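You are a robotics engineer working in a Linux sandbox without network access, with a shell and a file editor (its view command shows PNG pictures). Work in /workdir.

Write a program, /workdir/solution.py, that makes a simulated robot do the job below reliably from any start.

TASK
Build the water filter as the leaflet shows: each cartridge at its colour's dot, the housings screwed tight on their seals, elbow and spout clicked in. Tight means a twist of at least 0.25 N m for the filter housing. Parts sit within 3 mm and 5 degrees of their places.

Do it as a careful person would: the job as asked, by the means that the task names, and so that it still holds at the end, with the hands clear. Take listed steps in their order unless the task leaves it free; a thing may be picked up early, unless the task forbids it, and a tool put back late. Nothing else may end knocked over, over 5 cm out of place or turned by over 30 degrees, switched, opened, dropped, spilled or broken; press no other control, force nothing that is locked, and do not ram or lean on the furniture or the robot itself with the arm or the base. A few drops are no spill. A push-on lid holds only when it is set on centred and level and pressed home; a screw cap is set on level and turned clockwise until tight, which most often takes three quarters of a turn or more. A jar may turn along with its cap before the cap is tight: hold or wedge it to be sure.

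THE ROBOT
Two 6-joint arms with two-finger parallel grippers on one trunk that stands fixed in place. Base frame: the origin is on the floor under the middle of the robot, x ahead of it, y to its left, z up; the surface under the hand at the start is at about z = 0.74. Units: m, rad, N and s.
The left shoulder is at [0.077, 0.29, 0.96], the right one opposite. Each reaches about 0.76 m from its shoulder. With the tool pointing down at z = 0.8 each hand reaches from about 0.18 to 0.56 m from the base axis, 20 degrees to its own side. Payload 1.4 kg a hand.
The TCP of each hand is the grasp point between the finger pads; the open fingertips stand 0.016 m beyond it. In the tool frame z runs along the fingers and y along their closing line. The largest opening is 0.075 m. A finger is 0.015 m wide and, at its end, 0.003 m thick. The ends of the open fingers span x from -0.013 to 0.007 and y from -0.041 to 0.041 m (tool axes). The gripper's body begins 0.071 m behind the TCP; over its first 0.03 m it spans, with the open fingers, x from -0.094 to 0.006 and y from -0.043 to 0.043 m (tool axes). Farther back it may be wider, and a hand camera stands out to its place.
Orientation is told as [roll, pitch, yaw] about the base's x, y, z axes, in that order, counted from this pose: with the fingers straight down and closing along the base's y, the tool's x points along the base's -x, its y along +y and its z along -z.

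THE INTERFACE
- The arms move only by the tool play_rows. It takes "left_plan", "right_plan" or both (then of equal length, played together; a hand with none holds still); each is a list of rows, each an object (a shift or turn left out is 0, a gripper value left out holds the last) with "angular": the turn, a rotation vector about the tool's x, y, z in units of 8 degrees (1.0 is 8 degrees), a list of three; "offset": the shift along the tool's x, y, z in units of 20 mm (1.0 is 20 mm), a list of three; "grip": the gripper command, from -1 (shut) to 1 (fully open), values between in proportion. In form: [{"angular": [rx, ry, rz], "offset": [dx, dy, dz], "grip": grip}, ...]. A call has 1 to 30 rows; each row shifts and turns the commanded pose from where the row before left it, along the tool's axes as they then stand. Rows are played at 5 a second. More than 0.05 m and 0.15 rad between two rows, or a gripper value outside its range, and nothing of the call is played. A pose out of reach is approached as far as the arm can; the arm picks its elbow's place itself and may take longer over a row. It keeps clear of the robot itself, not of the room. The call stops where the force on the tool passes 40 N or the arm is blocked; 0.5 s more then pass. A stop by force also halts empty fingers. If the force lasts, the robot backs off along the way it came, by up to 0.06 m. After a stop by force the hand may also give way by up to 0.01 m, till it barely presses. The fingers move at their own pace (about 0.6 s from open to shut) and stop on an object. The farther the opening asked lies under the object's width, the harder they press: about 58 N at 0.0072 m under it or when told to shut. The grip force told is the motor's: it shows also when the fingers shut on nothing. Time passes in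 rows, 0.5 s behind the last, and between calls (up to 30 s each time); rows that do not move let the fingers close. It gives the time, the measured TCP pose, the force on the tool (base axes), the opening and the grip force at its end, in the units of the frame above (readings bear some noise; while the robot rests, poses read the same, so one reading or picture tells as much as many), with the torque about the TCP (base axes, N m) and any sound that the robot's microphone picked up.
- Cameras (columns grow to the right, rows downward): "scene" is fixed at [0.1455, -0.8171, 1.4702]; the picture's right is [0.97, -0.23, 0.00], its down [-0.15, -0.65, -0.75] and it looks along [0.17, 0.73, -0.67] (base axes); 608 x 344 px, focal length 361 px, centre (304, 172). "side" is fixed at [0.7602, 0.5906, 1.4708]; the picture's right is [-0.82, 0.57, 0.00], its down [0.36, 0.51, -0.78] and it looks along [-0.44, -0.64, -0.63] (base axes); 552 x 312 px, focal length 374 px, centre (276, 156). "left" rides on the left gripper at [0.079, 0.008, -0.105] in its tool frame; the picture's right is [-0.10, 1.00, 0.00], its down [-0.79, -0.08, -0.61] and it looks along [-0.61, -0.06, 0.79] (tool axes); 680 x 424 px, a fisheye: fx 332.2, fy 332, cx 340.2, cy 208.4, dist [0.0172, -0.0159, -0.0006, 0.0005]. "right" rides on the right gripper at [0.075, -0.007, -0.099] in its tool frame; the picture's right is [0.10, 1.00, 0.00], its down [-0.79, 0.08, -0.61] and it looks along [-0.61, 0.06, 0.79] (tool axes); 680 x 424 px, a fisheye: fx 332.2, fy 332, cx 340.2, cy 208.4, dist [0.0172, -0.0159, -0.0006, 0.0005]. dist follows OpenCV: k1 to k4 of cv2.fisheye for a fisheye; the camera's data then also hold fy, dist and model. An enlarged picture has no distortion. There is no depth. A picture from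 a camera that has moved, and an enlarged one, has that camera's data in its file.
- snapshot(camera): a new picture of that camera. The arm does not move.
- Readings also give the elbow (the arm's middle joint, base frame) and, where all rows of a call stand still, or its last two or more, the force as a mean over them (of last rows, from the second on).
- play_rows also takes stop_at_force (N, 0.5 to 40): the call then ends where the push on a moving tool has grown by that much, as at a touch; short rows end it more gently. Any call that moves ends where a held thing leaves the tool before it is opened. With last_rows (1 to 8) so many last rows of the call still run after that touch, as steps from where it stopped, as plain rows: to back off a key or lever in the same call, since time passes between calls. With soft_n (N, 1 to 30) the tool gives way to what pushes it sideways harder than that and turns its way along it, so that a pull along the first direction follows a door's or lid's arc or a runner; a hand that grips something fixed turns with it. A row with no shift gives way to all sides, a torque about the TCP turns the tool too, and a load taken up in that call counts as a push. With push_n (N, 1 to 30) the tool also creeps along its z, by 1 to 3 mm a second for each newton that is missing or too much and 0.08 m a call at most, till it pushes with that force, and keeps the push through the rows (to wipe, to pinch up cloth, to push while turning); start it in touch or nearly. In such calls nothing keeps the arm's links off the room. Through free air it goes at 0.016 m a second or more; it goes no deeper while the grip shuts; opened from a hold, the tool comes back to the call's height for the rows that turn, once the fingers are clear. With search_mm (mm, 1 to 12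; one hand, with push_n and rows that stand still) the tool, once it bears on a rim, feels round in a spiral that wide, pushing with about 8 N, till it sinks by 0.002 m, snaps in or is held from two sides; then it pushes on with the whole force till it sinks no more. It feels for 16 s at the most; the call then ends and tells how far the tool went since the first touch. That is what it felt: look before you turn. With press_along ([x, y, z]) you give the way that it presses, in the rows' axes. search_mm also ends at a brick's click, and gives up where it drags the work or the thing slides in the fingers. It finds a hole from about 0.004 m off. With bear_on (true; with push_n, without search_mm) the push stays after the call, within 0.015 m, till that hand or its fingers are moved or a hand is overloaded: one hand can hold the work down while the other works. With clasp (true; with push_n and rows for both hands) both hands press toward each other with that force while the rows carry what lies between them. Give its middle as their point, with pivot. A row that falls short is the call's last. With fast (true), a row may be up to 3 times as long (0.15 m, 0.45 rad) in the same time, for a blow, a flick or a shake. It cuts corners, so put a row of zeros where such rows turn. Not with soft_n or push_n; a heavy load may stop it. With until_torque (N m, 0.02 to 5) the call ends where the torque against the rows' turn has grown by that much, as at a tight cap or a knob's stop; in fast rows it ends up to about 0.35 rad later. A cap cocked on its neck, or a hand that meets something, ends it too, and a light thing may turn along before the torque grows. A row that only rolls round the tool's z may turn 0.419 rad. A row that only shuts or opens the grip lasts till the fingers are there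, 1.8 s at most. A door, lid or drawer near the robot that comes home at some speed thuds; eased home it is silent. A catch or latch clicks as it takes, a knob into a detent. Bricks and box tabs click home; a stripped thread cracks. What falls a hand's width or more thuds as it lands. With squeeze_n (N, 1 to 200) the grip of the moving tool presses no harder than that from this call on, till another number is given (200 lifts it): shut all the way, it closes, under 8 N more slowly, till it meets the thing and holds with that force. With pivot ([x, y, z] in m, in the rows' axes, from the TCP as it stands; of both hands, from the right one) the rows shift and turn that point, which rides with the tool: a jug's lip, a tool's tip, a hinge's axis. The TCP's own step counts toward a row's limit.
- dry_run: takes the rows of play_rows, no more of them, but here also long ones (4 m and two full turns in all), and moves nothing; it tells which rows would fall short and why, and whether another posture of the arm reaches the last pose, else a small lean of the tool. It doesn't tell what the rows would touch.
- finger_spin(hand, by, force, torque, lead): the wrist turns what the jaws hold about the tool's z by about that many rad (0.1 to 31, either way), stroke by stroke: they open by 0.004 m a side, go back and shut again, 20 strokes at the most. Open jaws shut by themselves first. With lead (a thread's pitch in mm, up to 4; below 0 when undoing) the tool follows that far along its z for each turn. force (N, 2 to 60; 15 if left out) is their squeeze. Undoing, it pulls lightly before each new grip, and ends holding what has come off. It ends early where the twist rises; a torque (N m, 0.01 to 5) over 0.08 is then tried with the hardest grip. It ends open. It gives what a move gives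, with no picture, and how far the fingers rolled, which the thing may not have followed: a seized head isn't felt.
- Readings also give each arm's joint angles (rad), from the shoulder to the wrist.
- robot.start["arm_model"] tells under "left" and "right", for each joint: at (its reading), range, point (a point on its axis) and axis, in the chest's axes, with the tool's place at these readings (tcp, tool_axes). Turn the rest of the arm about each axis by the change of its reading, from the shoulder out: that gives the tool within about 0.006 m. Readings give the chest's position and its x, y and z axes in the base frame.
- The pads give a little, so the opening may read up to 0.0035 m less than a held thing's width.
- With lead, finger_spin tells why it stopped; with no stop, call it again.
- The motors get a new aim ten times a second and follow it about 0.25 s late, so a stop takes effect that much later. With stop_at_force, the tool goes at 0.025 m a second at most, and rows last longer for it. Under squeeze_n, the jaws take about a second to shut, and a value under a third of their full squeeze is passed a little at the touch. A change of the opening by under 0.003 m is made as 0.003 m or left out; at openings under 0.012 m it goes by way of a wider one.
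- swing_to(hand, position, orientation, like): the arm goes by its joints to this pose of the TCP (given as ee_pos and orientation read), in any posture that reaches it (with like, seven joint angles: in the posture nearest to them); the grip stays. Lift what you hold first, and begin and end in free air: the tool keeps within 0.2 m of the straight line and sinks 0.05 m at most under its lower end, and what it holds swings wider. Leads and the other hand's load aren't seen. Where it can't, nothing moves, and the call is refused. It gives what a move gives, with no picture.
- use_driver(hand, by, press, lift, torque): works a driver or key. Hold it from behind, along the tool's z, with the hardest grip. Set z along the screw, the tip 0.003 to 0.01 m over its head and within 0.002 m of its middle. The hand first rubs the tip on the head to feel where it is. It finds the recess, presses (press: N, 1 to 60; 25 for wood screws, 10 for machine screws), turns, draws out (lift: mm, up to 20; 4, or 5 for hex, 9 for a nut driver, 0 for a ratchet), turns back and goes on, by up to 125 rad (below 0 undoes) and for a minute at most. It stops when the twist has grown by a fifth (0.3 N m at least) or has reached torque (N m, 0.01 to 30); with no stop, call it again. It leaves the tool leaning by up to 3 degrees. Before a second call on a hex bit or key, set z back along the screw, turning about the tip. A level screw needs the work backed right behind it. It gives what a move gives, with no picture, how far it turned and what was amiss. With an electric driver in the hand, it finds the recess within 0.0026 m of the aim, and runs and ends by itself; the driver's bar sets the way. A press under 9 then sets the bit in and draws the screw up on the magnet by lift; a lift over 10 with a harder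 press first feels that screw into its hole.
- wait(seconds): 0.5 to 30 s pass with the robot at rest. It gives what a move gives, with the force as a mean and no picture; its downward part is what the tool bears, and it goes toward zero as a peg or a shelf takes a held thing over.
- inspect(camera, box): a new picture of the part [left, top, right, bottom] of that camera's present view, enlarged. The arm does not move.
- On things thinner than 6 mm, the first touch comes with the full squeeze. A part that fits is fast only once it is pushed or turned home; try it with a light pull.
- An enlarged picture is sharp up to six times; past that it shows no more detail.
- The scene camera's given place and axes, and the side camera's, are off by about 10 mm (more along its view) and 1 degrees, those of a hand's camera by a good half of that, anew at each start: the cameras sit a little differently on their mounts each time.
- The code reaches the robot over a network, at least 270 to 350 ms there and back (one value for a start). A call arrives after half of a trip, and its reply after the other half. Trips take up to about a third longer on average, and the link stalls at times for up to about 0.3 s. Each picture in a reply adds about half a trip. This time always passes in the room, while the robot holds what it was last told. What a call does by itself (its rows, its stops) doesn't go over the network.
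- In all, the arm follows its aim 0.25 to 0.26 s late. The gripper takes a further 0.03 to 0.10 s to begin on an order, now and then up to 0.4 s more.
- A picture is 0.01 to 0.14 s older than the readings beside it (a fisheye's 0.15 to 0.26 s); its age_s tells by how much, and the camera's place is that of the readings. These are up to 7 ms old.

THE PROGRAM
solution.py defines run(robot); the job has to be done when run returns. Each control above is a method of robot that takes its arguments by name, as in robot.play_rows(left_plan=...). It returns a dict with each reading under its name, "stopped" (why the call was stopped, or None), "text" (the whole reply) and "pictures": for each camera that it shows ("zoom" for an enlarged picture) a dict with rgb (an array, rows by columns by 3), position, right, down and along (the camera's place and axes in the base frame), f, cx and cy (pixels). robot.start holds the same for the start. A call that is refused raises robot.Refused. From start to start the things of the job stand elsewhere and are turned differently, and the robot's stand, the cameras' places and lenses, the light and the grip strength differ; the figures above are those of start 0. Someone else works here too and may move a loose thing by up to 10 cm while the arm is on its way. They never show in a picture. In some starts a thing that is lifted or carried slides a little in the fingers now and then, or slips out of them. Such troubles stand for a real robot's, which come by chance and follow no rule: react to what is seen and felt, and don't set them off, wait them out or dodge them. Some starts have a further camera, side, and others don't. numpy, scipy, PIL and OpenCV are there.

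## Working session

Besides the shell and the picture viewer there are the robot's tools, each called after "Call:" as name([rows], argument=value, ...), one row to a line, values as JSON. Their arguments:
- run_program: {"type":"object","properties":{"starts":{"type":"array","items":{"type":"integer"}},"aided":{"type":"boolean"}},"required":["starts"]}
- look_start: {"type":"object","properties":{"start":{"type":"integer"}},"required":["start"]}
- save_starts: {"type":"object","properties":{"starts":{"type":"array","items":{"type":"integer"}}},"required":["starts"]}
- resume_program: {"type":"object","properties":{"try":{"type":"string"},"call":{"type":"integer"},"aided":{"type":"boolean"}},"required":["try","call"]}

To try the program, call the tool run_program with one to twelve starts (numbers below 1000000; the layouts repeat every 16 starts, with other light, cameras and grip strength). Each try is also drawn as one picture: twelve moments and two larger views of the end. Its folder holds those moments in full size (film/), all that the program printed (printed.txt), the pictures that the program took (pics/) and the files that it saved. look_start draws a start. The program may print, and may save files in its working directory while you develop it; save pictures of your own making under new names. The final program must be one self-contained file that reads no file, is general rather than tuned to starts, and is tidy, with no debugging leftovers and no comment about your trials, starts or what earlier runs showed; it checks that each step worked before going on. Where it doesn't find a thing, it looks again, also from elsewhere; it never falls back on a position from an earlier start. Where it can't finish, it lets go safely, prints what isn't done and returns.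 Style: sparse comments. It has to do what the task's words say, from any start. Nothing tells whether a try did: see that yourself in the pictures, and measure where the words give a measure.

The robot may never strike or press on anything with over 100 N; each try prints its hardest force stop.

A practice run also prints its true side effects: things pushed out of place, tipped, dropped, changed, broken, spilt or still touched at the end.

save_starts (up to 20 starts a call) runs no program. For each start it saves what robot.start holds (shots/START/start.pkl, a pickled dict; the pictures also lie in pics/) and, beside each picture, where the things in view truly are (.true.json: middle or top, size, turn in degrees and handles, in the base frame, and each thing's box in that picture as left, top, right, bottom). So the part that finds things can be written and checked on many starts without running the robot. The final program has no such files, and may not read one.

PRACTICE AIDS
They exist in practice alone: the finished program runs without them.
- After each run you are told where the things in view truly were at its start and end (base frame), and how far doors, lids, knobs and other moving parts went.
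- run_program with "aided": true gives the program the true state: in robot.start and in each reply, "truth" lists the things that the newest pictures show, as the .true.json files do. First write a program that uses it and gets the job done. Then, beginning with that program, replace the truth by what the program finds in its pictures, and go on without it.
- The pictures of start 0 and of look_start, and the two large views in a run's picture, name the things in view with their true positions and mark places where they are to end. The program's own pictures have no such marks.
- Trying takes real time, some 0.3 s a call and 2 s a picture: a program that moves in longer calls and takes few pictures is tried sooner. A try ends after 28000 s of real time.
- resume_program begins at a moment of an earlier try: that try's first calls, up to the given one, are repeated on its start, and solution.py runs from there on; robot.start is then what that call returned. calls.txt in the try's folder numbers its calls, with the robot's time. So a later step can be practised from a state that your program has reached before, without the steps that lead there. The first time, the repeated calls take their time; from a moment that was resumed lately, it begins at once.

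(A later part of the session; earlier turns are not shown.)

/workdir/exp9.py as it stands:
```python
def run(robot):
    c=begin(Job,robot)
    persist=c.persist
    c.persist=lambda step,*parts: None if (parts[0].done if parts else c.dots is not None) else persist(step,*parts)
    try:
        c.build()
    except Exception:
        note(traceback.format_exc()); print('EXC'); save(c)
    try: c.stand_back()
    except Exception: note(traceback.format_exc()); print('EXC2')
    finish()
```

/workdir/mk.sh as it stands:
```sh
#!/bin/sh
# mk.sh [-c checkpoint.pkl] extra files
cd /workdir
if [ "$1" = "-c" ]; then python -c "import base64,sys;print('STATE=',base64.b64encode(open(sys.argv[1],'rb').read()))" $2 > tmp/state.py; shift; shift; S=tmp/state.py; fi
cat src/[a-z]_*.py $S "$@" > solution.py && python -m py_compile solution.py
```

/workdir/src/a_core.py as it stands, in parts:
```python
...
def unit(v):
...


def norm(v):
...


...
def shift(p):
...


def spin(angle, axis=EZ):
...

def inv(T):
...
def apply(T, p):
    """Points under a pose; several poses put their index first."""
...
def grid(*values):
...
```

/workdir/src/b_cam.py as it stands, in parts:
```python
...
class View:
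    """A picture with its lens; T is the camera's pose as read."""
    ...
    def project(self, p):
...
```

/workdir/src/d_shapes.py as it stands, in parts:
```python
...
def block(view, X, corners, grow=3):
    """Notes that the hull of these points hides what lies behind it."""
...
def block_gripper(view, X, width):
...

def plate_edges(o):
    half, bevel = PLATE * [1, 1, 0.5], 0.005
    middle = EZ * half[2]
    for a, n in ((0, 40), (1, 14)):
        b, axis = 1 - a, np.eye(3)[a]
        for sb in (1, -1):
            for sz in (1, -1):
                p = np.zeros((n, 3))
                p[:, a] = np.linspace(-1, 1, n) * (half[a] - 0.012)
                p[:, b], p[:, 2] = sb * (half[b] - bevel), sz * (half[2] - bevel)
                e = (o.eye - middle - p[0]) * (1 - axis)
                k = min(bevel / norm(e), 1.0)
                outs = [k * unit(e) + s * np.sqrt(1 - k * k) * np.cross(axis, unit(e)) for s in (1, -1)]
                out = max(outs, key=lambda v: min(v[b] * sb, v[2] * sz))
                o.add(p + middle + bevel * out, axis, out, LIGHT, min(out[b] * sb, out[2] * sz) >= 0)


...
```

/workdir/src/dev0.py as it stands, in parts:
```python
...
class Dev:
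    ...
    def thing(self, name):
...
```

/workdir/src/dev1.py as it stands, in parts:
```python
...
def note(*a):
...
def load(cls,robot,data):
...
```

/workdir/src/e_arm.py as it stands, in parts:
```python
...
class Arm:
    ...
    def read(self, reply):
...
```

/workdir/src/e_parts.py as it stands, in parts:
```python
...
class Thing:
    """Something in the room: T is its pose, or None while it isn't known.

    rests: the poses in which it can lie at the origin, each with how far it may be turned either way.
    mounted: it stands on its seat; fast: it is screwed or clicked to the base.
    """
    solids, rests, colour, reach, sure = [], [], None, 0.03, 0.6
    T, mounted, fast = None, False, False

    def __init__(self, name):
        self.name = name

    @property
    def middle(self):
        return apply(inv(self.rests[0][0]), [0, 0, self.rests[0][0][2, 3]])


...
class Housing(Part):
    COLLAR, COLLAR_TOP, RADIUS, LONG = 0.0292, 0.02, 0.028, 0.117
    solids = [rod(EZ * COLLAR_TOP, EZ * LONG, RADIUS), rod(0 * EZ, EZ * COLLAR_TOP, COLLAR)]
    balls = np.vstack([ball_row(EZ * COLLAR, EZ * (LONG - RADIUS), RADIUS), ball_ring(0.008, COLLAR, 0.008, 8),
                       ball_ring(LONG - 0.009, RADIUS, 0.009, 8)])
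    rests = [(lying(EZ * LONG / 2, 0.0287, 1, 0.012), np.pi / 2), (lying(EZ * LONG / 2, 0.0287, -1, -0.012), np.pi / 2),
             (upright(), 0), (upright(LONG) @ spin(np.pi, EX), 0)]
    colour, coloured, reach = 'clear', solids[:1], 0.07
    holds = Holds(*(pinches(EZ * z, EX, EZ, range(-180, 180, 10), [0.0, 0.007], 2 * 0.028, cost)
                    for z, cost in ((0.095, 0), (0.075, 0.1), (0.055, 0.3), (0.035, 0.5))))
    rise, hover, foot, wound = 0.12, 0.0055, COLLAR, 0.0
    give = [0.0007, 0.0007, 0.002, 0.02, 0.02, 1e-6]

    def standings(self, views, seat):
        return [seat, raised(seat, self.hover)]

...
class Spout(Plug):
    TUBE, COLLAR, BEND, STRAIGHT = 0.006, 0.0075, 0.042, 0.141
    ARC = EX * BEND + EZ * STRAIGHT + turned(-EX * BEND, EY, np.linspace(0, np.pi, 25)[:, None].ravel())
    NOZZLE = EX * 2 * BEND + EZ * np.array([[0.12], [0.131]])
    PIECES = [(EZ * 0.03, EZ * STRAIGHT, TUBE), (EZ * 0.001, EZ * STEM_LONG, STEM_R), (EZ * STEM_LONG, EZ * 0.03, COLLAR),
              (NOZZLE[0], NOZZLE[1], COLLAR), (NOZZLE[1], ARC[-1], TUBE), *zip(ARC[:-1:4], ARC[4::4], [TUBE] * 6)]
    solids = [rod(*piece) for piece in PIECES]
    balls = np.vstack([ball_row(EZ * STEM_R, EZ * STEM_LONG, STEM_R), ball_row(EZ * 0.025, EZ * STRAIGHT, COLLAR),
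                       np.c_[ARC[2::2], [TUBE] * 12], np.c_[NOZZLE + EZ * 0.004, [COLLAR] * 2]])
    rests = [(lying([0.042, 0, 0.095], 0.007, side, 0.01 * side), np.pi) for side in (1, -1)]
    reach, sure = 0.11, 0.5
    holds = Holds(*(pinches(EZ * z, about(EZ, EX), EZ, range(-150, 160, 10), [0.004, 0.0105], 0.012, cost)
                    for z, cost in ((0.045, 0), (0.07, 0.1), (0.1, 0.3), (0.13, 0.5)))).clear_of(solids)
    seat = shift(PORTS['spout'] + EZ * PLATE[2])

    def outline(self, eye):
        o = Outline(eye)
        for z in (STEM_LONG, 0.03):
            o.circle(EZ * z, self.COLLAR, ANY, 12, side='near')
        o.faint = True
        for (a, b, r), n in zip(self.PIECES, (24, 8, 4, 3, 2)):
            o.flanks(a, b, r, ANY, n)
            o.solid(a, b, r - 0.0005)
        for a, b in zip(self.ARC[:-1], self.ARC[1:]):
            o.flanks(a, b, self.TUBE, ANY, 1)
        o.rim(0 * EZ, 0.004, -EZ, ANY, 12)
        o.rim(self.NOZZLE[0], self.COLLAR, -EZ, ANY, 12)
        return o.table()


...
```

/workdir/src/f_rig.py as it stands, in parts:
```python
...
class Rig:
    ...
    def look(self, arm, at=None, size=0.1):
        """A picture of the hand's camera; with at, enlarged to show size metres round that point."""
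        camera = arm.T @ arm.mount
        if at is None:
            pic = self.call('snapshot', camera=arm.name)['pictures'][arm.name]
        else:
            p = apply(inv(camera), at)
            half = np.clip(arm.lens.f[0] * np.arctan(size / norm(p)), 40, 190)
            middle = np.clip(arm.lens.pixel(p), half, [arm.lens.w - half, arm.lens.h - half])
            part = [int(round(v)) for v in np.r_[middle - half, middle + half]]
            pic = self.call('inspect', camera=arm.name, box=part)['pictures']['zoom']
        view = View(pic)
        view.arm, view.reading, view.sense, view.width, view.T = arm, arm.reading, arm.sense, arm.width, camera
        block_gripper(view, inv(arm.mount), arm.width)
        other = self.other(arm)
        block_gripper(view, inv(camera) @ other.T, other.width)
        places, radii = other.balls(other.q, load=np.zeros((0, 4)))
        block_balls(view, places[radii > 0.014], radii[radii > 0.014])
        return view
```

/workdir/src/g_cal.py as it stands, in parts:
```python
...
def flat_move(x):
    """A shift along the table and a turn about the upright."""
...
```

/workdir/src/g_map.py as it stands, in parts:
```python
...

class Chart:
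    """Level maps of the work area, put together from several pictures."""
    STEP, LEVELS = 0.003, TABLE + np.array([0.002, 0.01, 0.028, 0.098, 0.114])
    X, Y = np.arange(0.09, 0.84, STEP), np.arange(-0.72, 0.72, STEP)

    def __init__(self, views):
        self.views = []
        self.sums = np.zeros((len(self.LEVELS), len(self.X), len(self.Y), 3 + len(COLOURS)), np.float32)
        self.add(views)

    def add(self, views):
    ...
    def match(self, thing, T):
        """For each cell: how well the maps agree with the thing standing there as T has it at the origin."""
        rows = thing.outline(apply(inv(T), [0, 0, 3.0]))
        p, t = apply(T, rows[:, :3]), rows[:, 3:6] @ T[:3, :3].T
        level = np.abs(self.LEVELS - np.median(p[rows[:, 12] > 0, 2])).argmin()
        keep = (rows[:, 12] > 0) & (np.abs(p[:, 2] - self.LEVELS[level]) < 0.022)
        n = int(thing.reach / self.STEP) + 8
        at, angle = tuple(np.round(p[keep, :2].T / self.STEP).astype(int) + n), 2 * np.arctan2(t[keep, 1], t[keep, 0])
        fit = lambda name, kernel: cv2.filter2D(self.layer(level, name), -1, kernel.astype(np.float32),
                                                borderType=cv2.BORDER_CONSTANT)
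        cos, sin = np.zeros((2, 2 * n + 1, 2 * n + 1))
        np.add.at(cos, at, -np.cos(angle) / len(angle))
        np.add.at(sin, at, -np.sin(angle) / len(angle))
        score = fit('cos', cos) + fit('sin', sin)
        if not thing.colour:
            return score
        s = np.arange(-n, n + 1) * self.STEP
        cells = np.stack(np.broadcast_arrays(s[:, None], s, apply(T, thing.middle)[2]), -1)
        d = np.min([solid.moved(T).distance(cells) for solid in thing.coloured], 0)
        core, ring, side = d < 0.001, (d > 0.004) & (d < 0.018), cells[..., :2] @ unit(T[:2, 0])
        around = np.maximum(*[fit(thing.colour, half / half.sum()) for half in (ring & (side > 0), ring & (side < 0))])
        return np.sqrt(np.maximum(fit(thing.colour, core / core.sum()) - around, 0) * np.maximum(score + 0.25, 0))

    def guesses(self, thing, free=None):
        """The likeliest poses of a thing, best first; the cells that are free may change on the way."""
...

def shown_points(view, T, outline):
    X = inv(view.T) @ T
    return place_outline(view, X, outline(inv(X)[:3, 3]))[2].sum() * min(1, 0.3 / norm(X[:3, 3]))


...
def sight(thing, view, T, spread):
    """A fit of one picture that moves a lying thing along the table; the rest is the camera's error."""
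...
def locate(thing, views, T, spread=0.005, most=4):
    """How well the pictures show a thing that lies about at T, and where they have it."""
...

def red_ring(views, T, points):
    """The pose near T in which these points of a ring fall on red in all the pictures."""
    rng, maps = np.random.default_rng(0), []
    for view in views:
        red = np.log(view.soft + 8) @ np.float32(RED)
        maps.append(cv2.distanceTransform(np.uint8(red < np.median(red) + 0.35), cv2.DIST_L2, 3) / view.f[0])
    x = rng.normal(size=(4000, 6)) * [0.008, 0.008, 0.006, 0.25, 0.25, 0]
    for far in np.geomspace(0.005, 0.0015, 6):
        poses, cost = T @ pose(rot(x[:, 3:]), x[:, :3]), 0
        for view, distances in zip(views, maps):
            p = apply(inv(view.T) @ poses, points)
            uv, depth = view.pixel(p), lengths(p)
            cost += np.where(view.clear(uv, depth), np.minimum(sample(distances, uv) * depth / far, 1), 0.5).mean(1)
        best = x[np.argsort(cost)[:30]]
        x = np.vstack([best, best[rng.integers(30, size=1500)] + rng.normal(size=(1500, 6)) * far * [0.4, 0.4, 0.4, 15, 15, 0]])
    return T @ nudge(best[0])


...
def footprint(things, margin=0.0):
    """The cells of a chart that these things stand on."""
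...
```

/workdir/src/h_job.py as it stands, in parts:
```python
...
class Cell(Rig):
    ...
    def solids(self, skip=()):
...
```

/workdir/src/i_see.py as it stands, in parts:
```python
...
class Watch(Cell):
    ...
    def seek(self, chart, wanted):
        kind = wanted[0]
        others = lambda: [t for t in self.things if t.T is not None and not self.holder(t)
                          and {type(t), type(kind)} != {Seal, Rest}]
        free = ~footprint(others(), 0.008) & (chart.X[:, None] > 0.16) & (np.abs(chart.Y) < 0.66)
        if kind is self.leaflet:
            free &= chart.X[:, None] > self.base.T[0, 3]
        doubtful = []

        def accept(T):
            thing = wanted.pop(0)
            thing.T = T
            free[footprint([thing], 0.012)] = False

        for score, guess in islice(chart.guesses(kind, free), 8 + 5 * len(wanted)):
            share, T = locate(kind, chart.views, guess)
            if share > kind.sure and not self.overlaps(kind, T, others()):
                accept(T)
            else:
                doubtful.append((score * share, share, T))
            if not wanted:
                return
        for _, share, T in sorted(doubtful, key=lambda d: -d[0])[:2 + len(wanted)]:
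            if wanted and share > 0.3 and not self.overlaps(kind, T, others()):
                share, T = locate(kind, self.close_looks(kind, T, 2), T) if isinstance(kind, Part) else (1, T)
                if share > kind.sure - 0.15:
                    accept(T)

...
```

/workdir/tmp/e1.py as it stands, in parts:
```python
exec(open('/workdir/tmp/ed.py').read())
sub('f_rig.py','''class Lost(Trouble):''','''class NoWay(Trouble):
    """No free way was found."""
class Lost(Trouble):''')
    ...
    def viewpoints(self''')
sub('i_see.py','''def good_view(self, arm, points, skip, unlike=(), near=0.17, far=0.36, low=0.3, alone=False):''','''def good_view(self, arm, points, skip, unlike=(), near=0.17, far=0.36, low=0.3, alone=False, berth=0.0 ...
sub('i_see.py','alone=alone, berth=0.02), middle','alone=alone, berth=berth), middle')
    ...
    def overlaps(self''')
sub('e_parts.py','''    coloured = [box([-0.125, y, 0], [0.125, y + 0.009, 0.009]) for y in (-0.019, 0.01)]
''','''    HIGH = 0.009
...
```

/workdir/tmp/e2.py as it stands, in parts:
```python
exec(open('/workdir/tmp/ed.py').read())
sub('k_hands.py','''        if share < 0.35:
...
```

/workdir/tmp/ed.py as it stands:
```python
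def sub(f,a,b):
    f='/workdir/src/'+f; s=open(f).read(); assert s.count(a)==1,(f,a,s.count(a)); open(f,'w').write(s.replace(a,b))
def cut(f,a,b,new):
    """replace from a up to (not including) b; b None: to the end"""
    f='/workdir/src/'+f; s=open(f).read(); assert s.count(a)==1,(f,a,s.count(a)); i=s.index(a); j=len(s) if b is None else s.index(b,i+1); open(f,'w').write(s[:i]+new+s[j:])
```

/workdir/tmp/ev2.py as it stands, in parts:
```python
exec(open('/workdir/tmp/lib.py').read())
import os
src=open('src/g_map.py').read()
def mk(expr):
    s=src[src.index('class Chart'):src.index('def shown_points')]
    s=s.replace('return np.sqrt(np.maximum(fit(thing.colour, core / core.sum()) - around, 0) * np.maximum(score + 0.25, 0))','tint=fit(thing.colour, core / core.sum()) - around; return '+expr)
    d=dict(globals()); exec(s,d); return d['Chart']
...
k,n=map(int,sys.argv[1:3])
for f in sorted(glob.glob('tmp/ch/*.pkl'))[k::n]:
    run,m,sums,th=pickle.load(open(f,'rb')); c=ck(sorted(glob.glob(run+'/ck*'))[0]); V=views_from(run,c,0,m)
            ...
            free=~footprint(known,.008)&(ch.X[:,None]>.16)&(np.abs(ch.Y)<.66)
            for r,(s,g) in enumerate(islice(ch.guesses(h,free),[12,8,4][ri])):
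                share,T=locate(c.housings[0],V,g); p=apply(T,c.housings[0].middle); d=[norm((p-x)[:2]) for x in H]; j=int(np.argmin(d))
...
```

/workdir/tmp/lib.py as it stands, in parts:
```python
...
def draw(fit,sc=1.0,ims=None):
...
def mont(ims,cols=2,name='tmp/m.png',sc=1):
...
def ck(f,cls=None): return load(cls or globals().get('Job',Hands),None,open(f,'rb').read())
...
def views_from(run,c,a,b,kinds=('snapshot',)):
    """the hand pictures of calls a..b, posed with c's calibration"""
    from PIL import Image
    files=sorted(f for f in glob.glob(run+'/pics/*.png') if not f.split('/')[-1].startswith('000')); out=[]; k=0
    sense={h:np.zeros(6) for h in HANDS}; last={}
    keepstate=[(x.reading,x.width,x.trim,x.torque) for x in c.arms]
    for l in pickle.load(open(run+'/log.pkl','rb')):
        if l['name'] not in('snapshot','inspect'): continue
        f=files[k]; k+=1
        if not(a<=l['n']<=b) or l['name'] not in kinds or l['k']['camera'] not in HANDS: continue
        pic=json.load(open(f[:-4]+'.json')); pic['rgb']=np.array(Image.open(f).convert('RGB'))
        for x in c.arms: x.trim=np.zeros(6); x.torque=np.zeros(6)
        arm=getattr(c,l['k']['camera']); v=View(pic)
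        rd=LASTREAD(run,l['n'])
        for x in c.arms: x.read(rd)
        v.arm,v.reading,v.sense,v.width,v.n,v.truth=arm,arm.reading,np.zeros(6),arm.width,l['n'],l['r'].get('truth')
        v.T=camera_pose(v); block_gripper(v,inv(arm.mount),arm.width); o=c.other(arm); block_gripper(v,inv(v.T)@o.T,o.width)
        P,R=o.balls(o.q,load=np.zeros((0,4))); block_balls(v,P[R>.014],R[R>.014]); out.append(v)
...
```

```bash
cd /workdir && sed -i 's/\[12,8,4\]/[70,50,10]/' tmp/ev2.py && sed -i "s#sorted(glob.glob('tmp/ch/\*.pkl'))\[k::n\]#[f for f in sorted(glob.glob('tmp/ch/*.pkl')) if f[-6:-4] in ('50','58','62','48','56','36')][k::n]#" tmp/ev2.py && (OMP_NUM_THREADS=1 python tmp/ev2.py 0 2 > tmp/ev2a.txt 2>&1 &) ; OMP_NUM_THREADS=1 timeout 560 python tmp/ev2.py 1 2 > tmp/ev2b.txt 2>&1; sleep 15; python - <<'EOF'
import pickle,glob,numpy as np
for f in sorted(glob.glob('tmp/ch/*.ev')):
    H,out=pickle.load(open(f,'rb')); print(f[7:-3],len(out)) if len(out)>50 else 0
    if len(out)<50: continue
    for j in range(3):
        t=[o for o in out if o[5]==j]
        print('   ',np.round(H[j],2),' '.join('%s%d.%d:%.2f'%('AB'[o[0]],o[1],o[2],o[4]) for o in t))
    F=sorted([o for o in out if o[5]<0],key=lambda o:-o[4])[:4]
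    print('    F',[(round(o[4],2),o[1],int(o[8]),round(min(np.hypot(*(o[6]-h)[:2]) for h in H)*1e3)) for o in F])
EOF
```

```text
046_start36 260
    [0.36 0.34 0.77] A0.2:0.76 A0.3:0.38 B0.0:0.76 B0.14:0.38
    [0.5  0.49 0.77] A0.6:0.35 A0.7:0.59 B0.8:0.65 B0.12:0.35
    [0.51 0.31 0.77] A0.4:0.34 A0.5:0.79 B0.48:0.30
    F [(0.4, 0, 0, 26), (0.39, 0, 0, 259), (0.39, 1, 0, 987), (0.39, 1, 0, 987)]
048_start48 260
    [0.29 0.15 0.77] A0.10:0.81 B0.8:0.81
    [0.33 0.36 0.77] A0.27:0.41 A0.30:0.80 B0.6:0.80 B0.7:0.41
    [0.43 0.13 0.77] A0.3:0.68 B0.0:0.68
    F [(0.41, 0, 0, 279), (0.4, 0, 0, 265), (0.4, 1, 0, 846), (0.4, 1, 0, 846)]
048_start50 260
    [0.2  0.17 0.77] A0.18:0.36
    [0.23 0.32 0.8 ] 
    [0.34 0.16 0.77] A0.0:0.78 A0.1:0.78 B0.0:0.79 B0.1:0.79
    F [(0.48, 0, 0, 21), (0.43, 0, 0, 21), (0.41, 0, 0, 346), (0.39, 0, 0, 324)]
048_start56 260
    [0.32 0.22 0.77] A0.4:0.41 A0.5:0.44 B0.1:0.41 B0.2:0.78
    [0.42 0.42 0.77] A0.8:0.42 A0.9:0.75 B0.14:0.42 B0.16:0.75
    [0.59 0.32 0.77] A0.0:0.75 A0.1:0.25 B0.4:0.76
    F [(0.52, 0, 0, 265), (0.51, 0, 0, 278), (0.5, 0, 0, 174), (0.48, 0, 0, 277)]
048_start58 260
    [0.36 0.27 0.77] A0.2:0.74 A0.3:0.31 B0.0:0.74 B0.8:0.31
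    [0.4  0.45 0.77] A0.44:0.65 B0.60:0.64
    [0.54 0.34 0.77] A0.0:0.71 B0.23:0.71 B0.50:0.37
    F [(0.44, 0, 0, 192), (0.4, 1, 0, 286), (0.4, 1, 0, 286), (0.39, 0, 0, 177)]
048_start62 260
    [0.28 0.25 0.77] A0.33:0.45 A0.39:0.46 B0.4:0.45
    [0.41 0.38 0.77] A0.6:0.40 A0.7:0.80 B0.7:0.40 B0.10:0.79
    [0.51 0.24 0.77] A0.0:0.76 B0.0:0.77
    F [(0.48, 0, 0, 29), (0.44, 0, 0, 22), (0.43, 0, 0, 23), (0.43, 0, 0, 287)]
```

```bash
cd /workdir && cat > tmp/v1.py <<'EOF'
exec(open('/workdir/tmp/lib.py').read())
ims=[]
for name,js in (('048_start62',[0]),('048_start50',[0,1])):
    run,m,sums,th=pickle.load(open('tmp/ch/'+name+'.pkl','rb')); c=ck(sorted(glob.glob(run+'/ck*'))[0]); V=views_from(run,c,0,m)
    H=[t for t in th if 'housing' in t['name']]
    for j in js:
        t=H[j]; print(t); h=c.housings[0]; best=None
        P=np.array(t['centre'])
        rests=h.rests[:2] if P[2]<.78 else h.rests[2:]
        for rest,_ in rests:
          for a in (0,np.pi/2):
            T=shift([*P[:2],0])@spin(np.radians(t['yaw'])+a)@rest; s,T=locate(h,V,T); print(round(s,2),end=' ')
            if best is None or s>best[0]: best=s,T
        T=best[1]; sh=np.array([shown_points(v,T,h.outline) for v in V]); print(np.sort(sh)[::-1][:8].round())
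        for k in np.argsort(-sh)[:4]:
            f=sight(h,V[k],T,.005); im=draw(f,2)[0]; u,v=(V[k].project(P)*2).astype(int); im=cv2.copyMakeBorder(im,200,200,200,200,0)[v+40:v+360,u+40:u+360].copy()
            cv2.putText(im,'%.2f'%f.share,(5,20),0,.6,(0,255,255),2); ims.append(im)
mont(ims,4)
EOF
python tmp/v1.py
```

```text
{'name': 'filter housing', 'centre': [0.276, 0.254, 0.769], 'size': [0.058, 0.058, 0.117], 'yaw': 163.0, 'tilt': 91, 'foot_top_z': [0.739, 0.798]}
0.11 0.69 0.11 0.4 [108. 107.  98.  98.  92.  82.  67.  53.]
{'name': 'filter housing', 'centre': [0.199, 0.168, 0.769], 'size': [0.058, 0.058, 0.117], 'yaw': 90.0, 'tilt': 91, 'foot_top_z': [0.739, 0.798]}
0.18 0.62 0.14 0.43 [91. 90. 85. 65. 60. 56. 54. 39.]
{'name': 'filter housing', 'centre': [0.233, 0.315, 0.798], 'size': [0.058, 0.058, 0.117], 'yaw': -80.0, 'tilt': 0, 'foot_top_z': [0.74, 0.857]}
0.79 0.8 0.45 0.46 [119.  99.  90.  83.  80.  65.  65.  49.]
```

View /workdir/tmp/m.png

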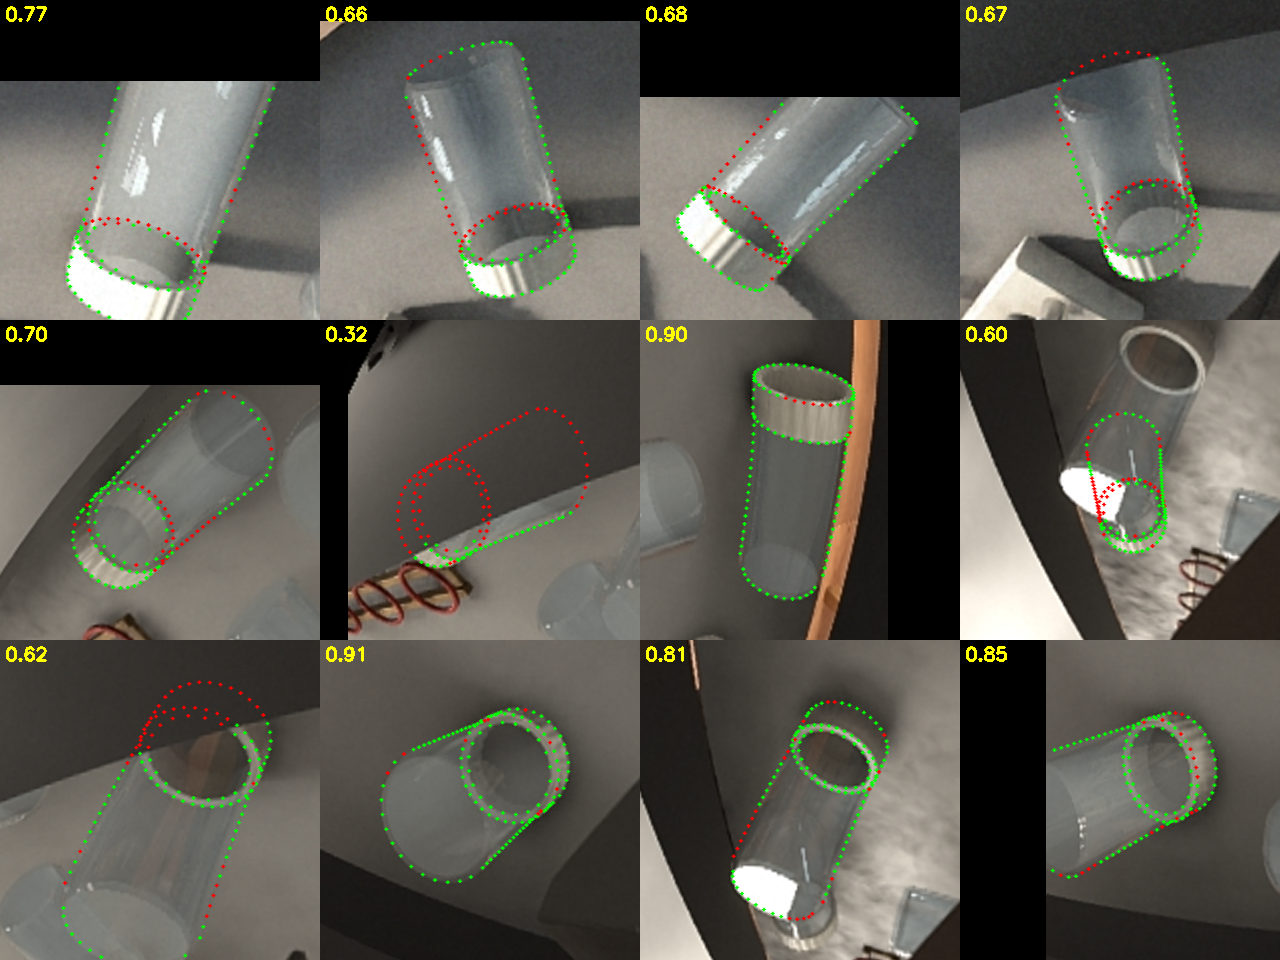

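```bash
cd /workdir && cat > tmp/e3.py <<'EOF'
exec(open('/workdir/tmp/ed.py').read())
sub('g_map.py','[0.002, 0.01, 0.028, 0.098, 0.114]','[0.002, 0.01, 0.02, 0.028, 0.098, 0.114]')
sub('d_shapes.py','''def plate_edges(o):''','''def block_trunk(view):
    for y in np.arange(-0.45, 0.45, 0.05):
        block(view, inv(view.T), np.stack(grid([0.08, 0.155], [y, y + 0.05], [0.805, 0.86]), 1))


def plate_edges(o):''')
sub('f_rig.py','''        other = self.other(arm)
        block_gripper(view, inv(camera)''','''        block_trunk(view)
        other = self.other(arm)
        block_gripper(view, inv(camera)''')
EOF
python tmp/e3.py; sed -i 's/v.T=camera_pose(v); block_gripper(v,inv(arm.mount),arm.width); o=/v.T=camera_pose(v); block_trunk(v); block_gripper(v,inv(arm.mount),arm.width); o=/' tmp/lib.py
cat > tmp/v2.py <<'EOF'
exec(open('/workdir/tmp/lib.py').read())
ims=[]
for name in ('048_start62','048_start50'):
    run,m,sums,th=pickle.load(open('tmp/ch/'+name+'.pkl','rb')); c=ck(sorted(glob.glob(run+'/ck*'))[0]); V=views_from(run,c,0,m)
    def amount(v):
        w=View.__new__(View); w.__dict__.update(v.__dict__); w.blocked=np.full((v.h,v.w),9,np.float16); block_trunk(w); return w.blocked<9
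    M=[amount(v) for v in V]
    for k in np.argsort([-x[:250].sum() for x in M])[:3]:
        im=V[k].rgb[:,:,::-1].copy(); cv2.drawContours(im,cv2.findContours(np.uint8(M[k]),cv2.RETR_EXTERNAL,cv2.CHAIN_APPROX_NONE)[0],-1,(0,255,255),1); ims.append(im)
mont(ims,2,sc=.8)
EOF
python tmp/v2.py
```

```text
(no output)
```

View /workdir/tmp/m.png

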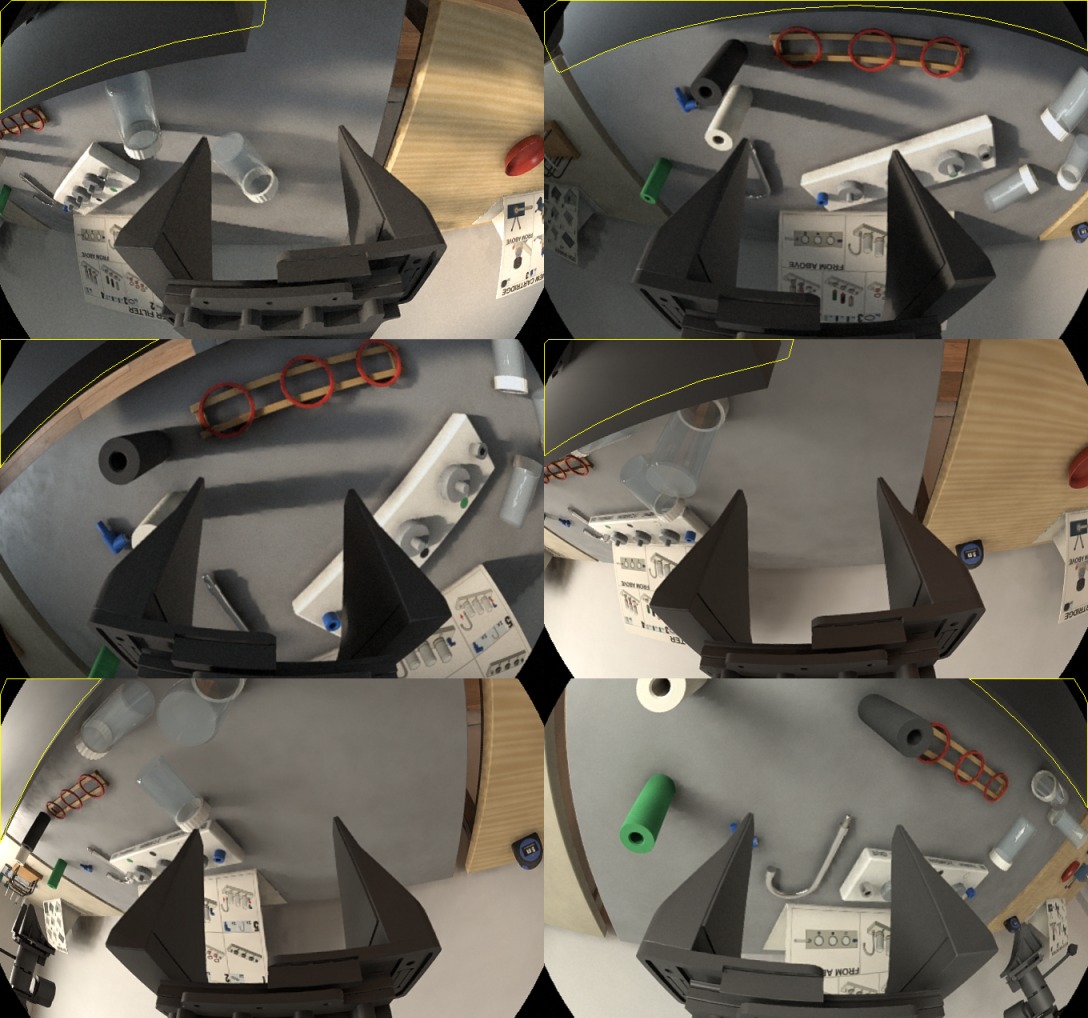

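```bash
cd /workdir && sed -i 's/grid(\[0.08, 0.155\], \[y, y + 0.05\], \[0.805, 0.86\])/grid([0.08, 0.168], [y, y + 0.05], [0.798, 0.866])/' src/d_shapes.py && rm tmp/ch/* && (OMP_NUM_THREADS=1 python tmp/mkch.py 0 > /dev/null 2>&1 &) ; OMP_NUM_THREADS=1 python tmp/mkch.py 1 > /dev/null 2>&1; sleep 20; ls tmp/ch | wc -l
cat > tmp/ev.py <<'EOF'
exec(open('/workdir/tmp/lib.py').read())
src=open('src/g_map.py').read()
def mk(expr):
    s=src[src.index('class Chart'):src.index('def shown_points')]
    s=s.replace('return np.sqrt(np.maximum(fit(thing.colour, core / core.sum()) - around, 0) * np.maximum(score + 0.25, 0))','tint=fit(thing.colour, core / core.sum()) - around; return '+expr)
    d=dict(globals()); exec(s,d); return d['Chart']
EXPR=sys.argv[2:]; k=int(sys.argv[1])
for f in sorted(glob.glob('tmp/ch/*.pkl'))[k::2]:
    run,m,sums,th=pickle.load(open(f,'rb')); c=ck(sorted(glob.glob(run+'/ck*'))[0])
    H=[np.array(t['centre']) for t in th if 'housing' in t['name']]
    line=run[-2:]
    for e in EXPR:
        C=mk(e); ch=C.__new__(C); ch.sums=sums.astype(np.float32)
        known=[t for t in [c.base,c.leaflet,*c.cartridges,*c.seals,c.elbow] if t.T is not None]
        free=~footprint(known,.008)&(ch.X[:,None]>.16)&(np.abs(ch.Y)<.66); ranks=[]; left=list(H)
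        for k,(s,g) in enumerate(islice(ch.guesses(c.housings[0],free),200)):
            p=apply(g,c.housings[0].middle); d=[norm((p-h)[:2]) for h in left]
            if min(d)<.015 and abs(p[2]-left[np.argmin(d)][2])<.01:
                left.pop(np.argmin(d)); ranks.append(k); x=Housing('x'); x.T=g; free[footprint([x],.012)]=False
                if not left: break
        line+=' | %-12s'%(' '.join(map(str,ranks))+' X'*len(left))
    print(line,flush=True)
EOF
E=('np.sqrt(np.maximum(tint,0)*np.maximum(score+.25,0))' 'np.maximum(tint+.05,0)*np.maximum(score+.1,0)' 'np.maximum(tint+.15,0)*np.maximum(score+.05,0)' 'score*(0.3+np.clip(tint,-.1,.3))' 'np.clip(tint+.1,0,.35)*np.maximum(score+.03,0)')
(OMP_NUM_THREADS=1 python tmp/ev.py 0 "${E[@]}" > tmp/ev2a.txt 2>/dev/null &) ; OMP_NUM_THREADS=1 python tmp/ev.py 1 "${E[@]}" > tmp/ev2b.txt 2>/dev/null; sleep 10; cat tmp/ev2?.txt | sort
```

```text
16
32 | 0 2 3        | 0 2 4        | 1 2 5        | 5 7 11       | 1 3 4       
35 | 0 1 3        | 0 1 3        | 0 1 5        | 0 5 30       | 0 1 6       
36 | 0 4 6        | 0 3 4        | 0 1 3        | 3 13 65      | 0 1 9       
43 | 0 1 4        | 0 1 4        | 0 1 7        | 0 6 34       | 0 7 X       
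48 | 5 20 57      | 4 13 27      | 2 10 15      | 1 13 14      | 2 10 16     
49 | 0 1 3        | 0 2 3        | 0 2 3        | 1 2 6        | 1 2 4       
50 | 0 1 3        | 0 1 3        | 0 1 4        | 0 5 12       | 0 2 X       
51 | 0 1 3        | 0 1 5        | 0 1 X        | 0 9 59       | 0 2 X       
52 | 0 2 9        | 0 2 6        | 0 2 6        | 4 27 X       | 0 1 4       
53 | 0 1 2        | 0 1 2        | 0 1 2        | 2 4 5        | 0 1 2       
54 | 0 1 3        | 0 1 3        | 0 1 7        | 5 8 49       | 0 1 7       
56 | 0 3 6        | 0 2 6        | 1 3 7        | 3 7 30       | 1 3 7       
58 | 0 1 61       | 0 1 47       | 0 1 59       | 5 31 84      | 0 4 53      
60 | 0 1 2        | 0 2 3        | 1 2 3        | 8 12 28      | 1 2 10      
62 | 2 14 X       | 1 8 X        | 0 10 X       | 0 17 X       | 0 6 X       
63 | 0 2 6        | 0 1 X        | 0 2 X        | 3 23 X       | 0 5 X       
```

```bash
cd /workdir && cat > tmp/e4.py <<'EOF'
exec(open('/workdir/tmp/ed.py').read())
sub('g_map.py','return np.sqrt(np.maximum(fit(thing.colour, core / core.sum()) - around, 0) * np.maximum(score + 0.25, 0))','return np.maximum(fit(thing.colour, core / core.sum()) - around + 0.03, 0) * np.maximum(score + 0.15, 0)')
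sub('g_map.py','''def red_ring(''','''def locate_near(thing, views, T):
    """The same, where the thing may lie a little way off T or the other way round."""
    middle, along = shift(apply(T, thing.middle)), unit(T[:2, 2] if abs(T[2, 2]) < 0.5 else T[:2, 0])
    moves = [flat_move([*(far * thing.reach * along), turn]) for turn in (0, np.pi) for far in (0, -0.25, 0.25)]
    return max((locate(thing, views, middle @ move @ inv(middle) @ T) for move in moves), key=lambda found: found[0])


def red_ring(''')
EOF
python tmp/e4.py; cat > tmp/ev3.py <<'EOF'
exec(open('/workdir/tmp/lib.py').read())
k=int(sys.argv[1])
for f in sorted(glob.glob('tmp/ch/*.pkl'))[k::2]:
    run,m,sums,th=pickle.load(open(f,'rb')); cs=sorted(glob.glob(run+'/ck*')); c=ck(cs[0]); V=views_from(run,c,0,m)
    ch=Chart.__new__(Chart); ch.sums=sums.astype(np.float32); line=run[-2:]; t0=time.time()
    for kind,key in ((c.cartridges[0],'cartridge'),(c.seals[0],'seal'),(c.elbow,'elbow'),(c.housings[0],'housing'),(c.spout,'spout')):
        H=[np.array(t['centre']) for t in th if key in t['name'] and 'rest' not in t['name']]; kind.shade=None
        known=[t for t in c.things[:[type(t) for t in c.things].index(type(kind))] if t.T is not None]
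        free=~footprint(known,.008)&(ch.X[:,None]>.16)&(np.abs(ch.Y)<.66); got={}; bad=[]
        for r,(s,g) in enumerate(islice(ch.guesses(kind,free),60)):
            share,T=locate(kind,V,g); s0=share
            if .3<share<=kind.sure: share,T=locate_near(kind,V,T)
            p=apply(T,kind.middle); d=[norm((p-h)[:2]) for h in H]; j=int(np.argmin(d))
            if d[j]<.02 and share>kind.sure and j not in got:
                got[j]='%d:%.2f%s'%(r,share,'*'*(s0!=share)); x=type(kind)('x'); x.T=T; free[footprint([x],.012)]=False; known.append(x)
            elif not c.overlaps(kind,T,known): bad.append((round(share,2),r,round(d[j]*1e3)))
        line+=' | %s %s F%s'%(key[:3],' '.join(got.values())+' X'*(len(H)-len(got)),str(max(bad)).replace(' ',''))
    print(line,round(time.time()-t0),flush=True)
EOF
(OMP_NUM_THREADS=1 python tmp/ev3.py 0 > tmp/ev2a.txt 2>tmp/err.txt &) ; OMP_NUM_THREADS=1 timeout 570 python tmp/ev3.py 1 > tmp/ev2b.txt 2>/dev/null; cat tmp/ev2?.txt | sort; tail -3 tmp/err.txt
```

```text
32 | car 0:0.93 1:0.93 2:0.91 F(0.73,57,538) | sea 0:1.00 1:0.94 2:0.90 F(0.65,3,14) | elb 0:0.88 F(0.47,10,572) | hou 0:0.85 1:0.80 2:0.84* F(0.28,28,368) | spo 0:0.65 F(0.55,42,369) 199
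35 | car 0:0.86 1:0.94 2:0.91 F(0.55,4,561) | sea 0:0.99 1:0.98 2:0.99 F(0.45,4,2) | elb 0:0.90 F(0.43,43,1057) | hou 0:0.82 1:0.75 2:0.81* F(0.26,18,268) | spo 0:0.57 F(0.53,32,892) 180
36 | car 0:0.91 1:0.83 2:0.88 F(0.52,15,342) | sea 0:0.82 1:0.82 2:0.83 F(0.52,4,8) | elb 0:0.72 F(0.43,17,291) | hou 0:0.76 1:0.77* 2:0.62* F(0.4,58,197) | spo  X F(0.52,8,848) 197
43 | car 0:0.91 1:0.82 2:0.85 F(0.5,15,454) | sea 0:0.97 1:0.98 2:1.00 F(0.42,3,4) | elb 0:0.92 F(0.44,9,308) | hou 0:0.73 1:0.75 4:0.68 F(0.38,9,417) | spo 0:0.66 F(0.52,19,438) 172
48 | car 0:0.91 1:0.81 2:0.91 F(0.58,6,261) | sea 0:0.99 1:0.96 2:0.93 F(0.47,3,9) | elb 0:0.85 F(0.41,14,572) | hou 4:0.68 11:0.81* 35:0.79* F(0.42,21,305) | spo 0:0.63 F(0.58,16,420) 158
49 | car 0:0.88 1:0.94 2:0.89 F(0.6,40,739) | sea 0:0.92 1:0.93 2:0.97 F(0.4,5,9) | elb 0:0.85 F(0.43,9,438) | hou 0:0.68 1:0.77* 2:0.76 F(0.28,14,232) | spo 0:0.60 F(0.53,25,897) 165
```

```bash
cd /workdir && sleep 100; cat tmp/ev2?.txt | sort | tail -3; pkill -f ev3.py; cat > tmp/e5.py <<'EOF'
exec(open('/workdir/tmp/ed.py').read())
sub('i_see.py','''islice(chart.guesses(kind, free), 8 + 5 * len(wanted)):
            share, T = locate(kind, chart.views, guess)
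''','''islice(chart.guesses(kind, free), kind.guesses):
            share, T = locate(kind, chart.views, guess)
            if isinstance(kind, Housing) and 0.3 < share <= kind.sure:
                share, T = locate_near(kind, chart.views, T)
''')
sub('i_see.py','''            if share > kind.sure and not self.overlaps(kind, T, others()):
                accept(T)
''','''            if share > kind.sure and not self.overlaps(kind, T, others()):
                note('found', kind.name, round(share, 2), T[:3, 3])
                accept(T)
''')
sub('i_see.py','''                if share > kind.sure - 0.15:
                    accept(T)''','''                note('close', kind.name, round(share, 2), T[:3, 3])
                if share > kind.sure - 0.15:
                    accept(T)''')
sub('e_parts.py',"solids, rests, colour, reach, sure = [], [], None, 0.03, 0.6","solids, rests, colour, reach, sure, guesses = [], [], None, 0.03, 0.6, 14")
sub('e_parts.py',"colour, coloured, reach = 'clear', solids[:1], 0.07","colour, coloured, reach, guesses = 'clear', solids[:1], 0.07, 70")
sub('e_parts.py',"reach, sure = 0.11, 0.5","reach, sure, guesses = 0.11, 0.52, 4")
sub('e_parts.py','''    mounted: it stands''','''    sure: the share of its outline that shows it to be there; guesses: how many places are tried for it.
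    mounted: it stands''')
EOF
python tmp/e5.py; sh mk.sh src/dev1.py exp9.py && echo ok
```

```text
43 | car 0:0.91 1:0.82 2:0.85 F(0.5,15,454) | sea 0:0.97 1:0.98 2:1.00 F(0.42,3,4) | elb 0:0.92 F(0.44,9,308) | hou 0:0.73 1:0.75 4:0.68 F(0.38,9,417) | spo 0:0.66 F(0.52,19,438) 172
48 | car 0:0.91 1:0.81 2:0.91 F(0.58,6,261) | sea 0:0.99 1:0.96 2:0.93 F(0.47,3,9) | elb 0:0.85 F(0.41,14,572) | hou 4:0.68 11:0.81* 35:0.79* F(0.42,21,305) | spo 0:0.63 F(0.58,16,420) 158
49 | car 0:0.88 1:0.94 2:0.89 F(0.6,40,739) | sea 0:0.92 1:0.93 2:0.97 F(0.4,5,9) | elb 0:0.85 F(0.43,9,438) | hou 0:0.68 1:0.77* 2:0.76 F(0.28,14,232) | spo 0:0.60 F(0.53,25,897) 165
ok
```

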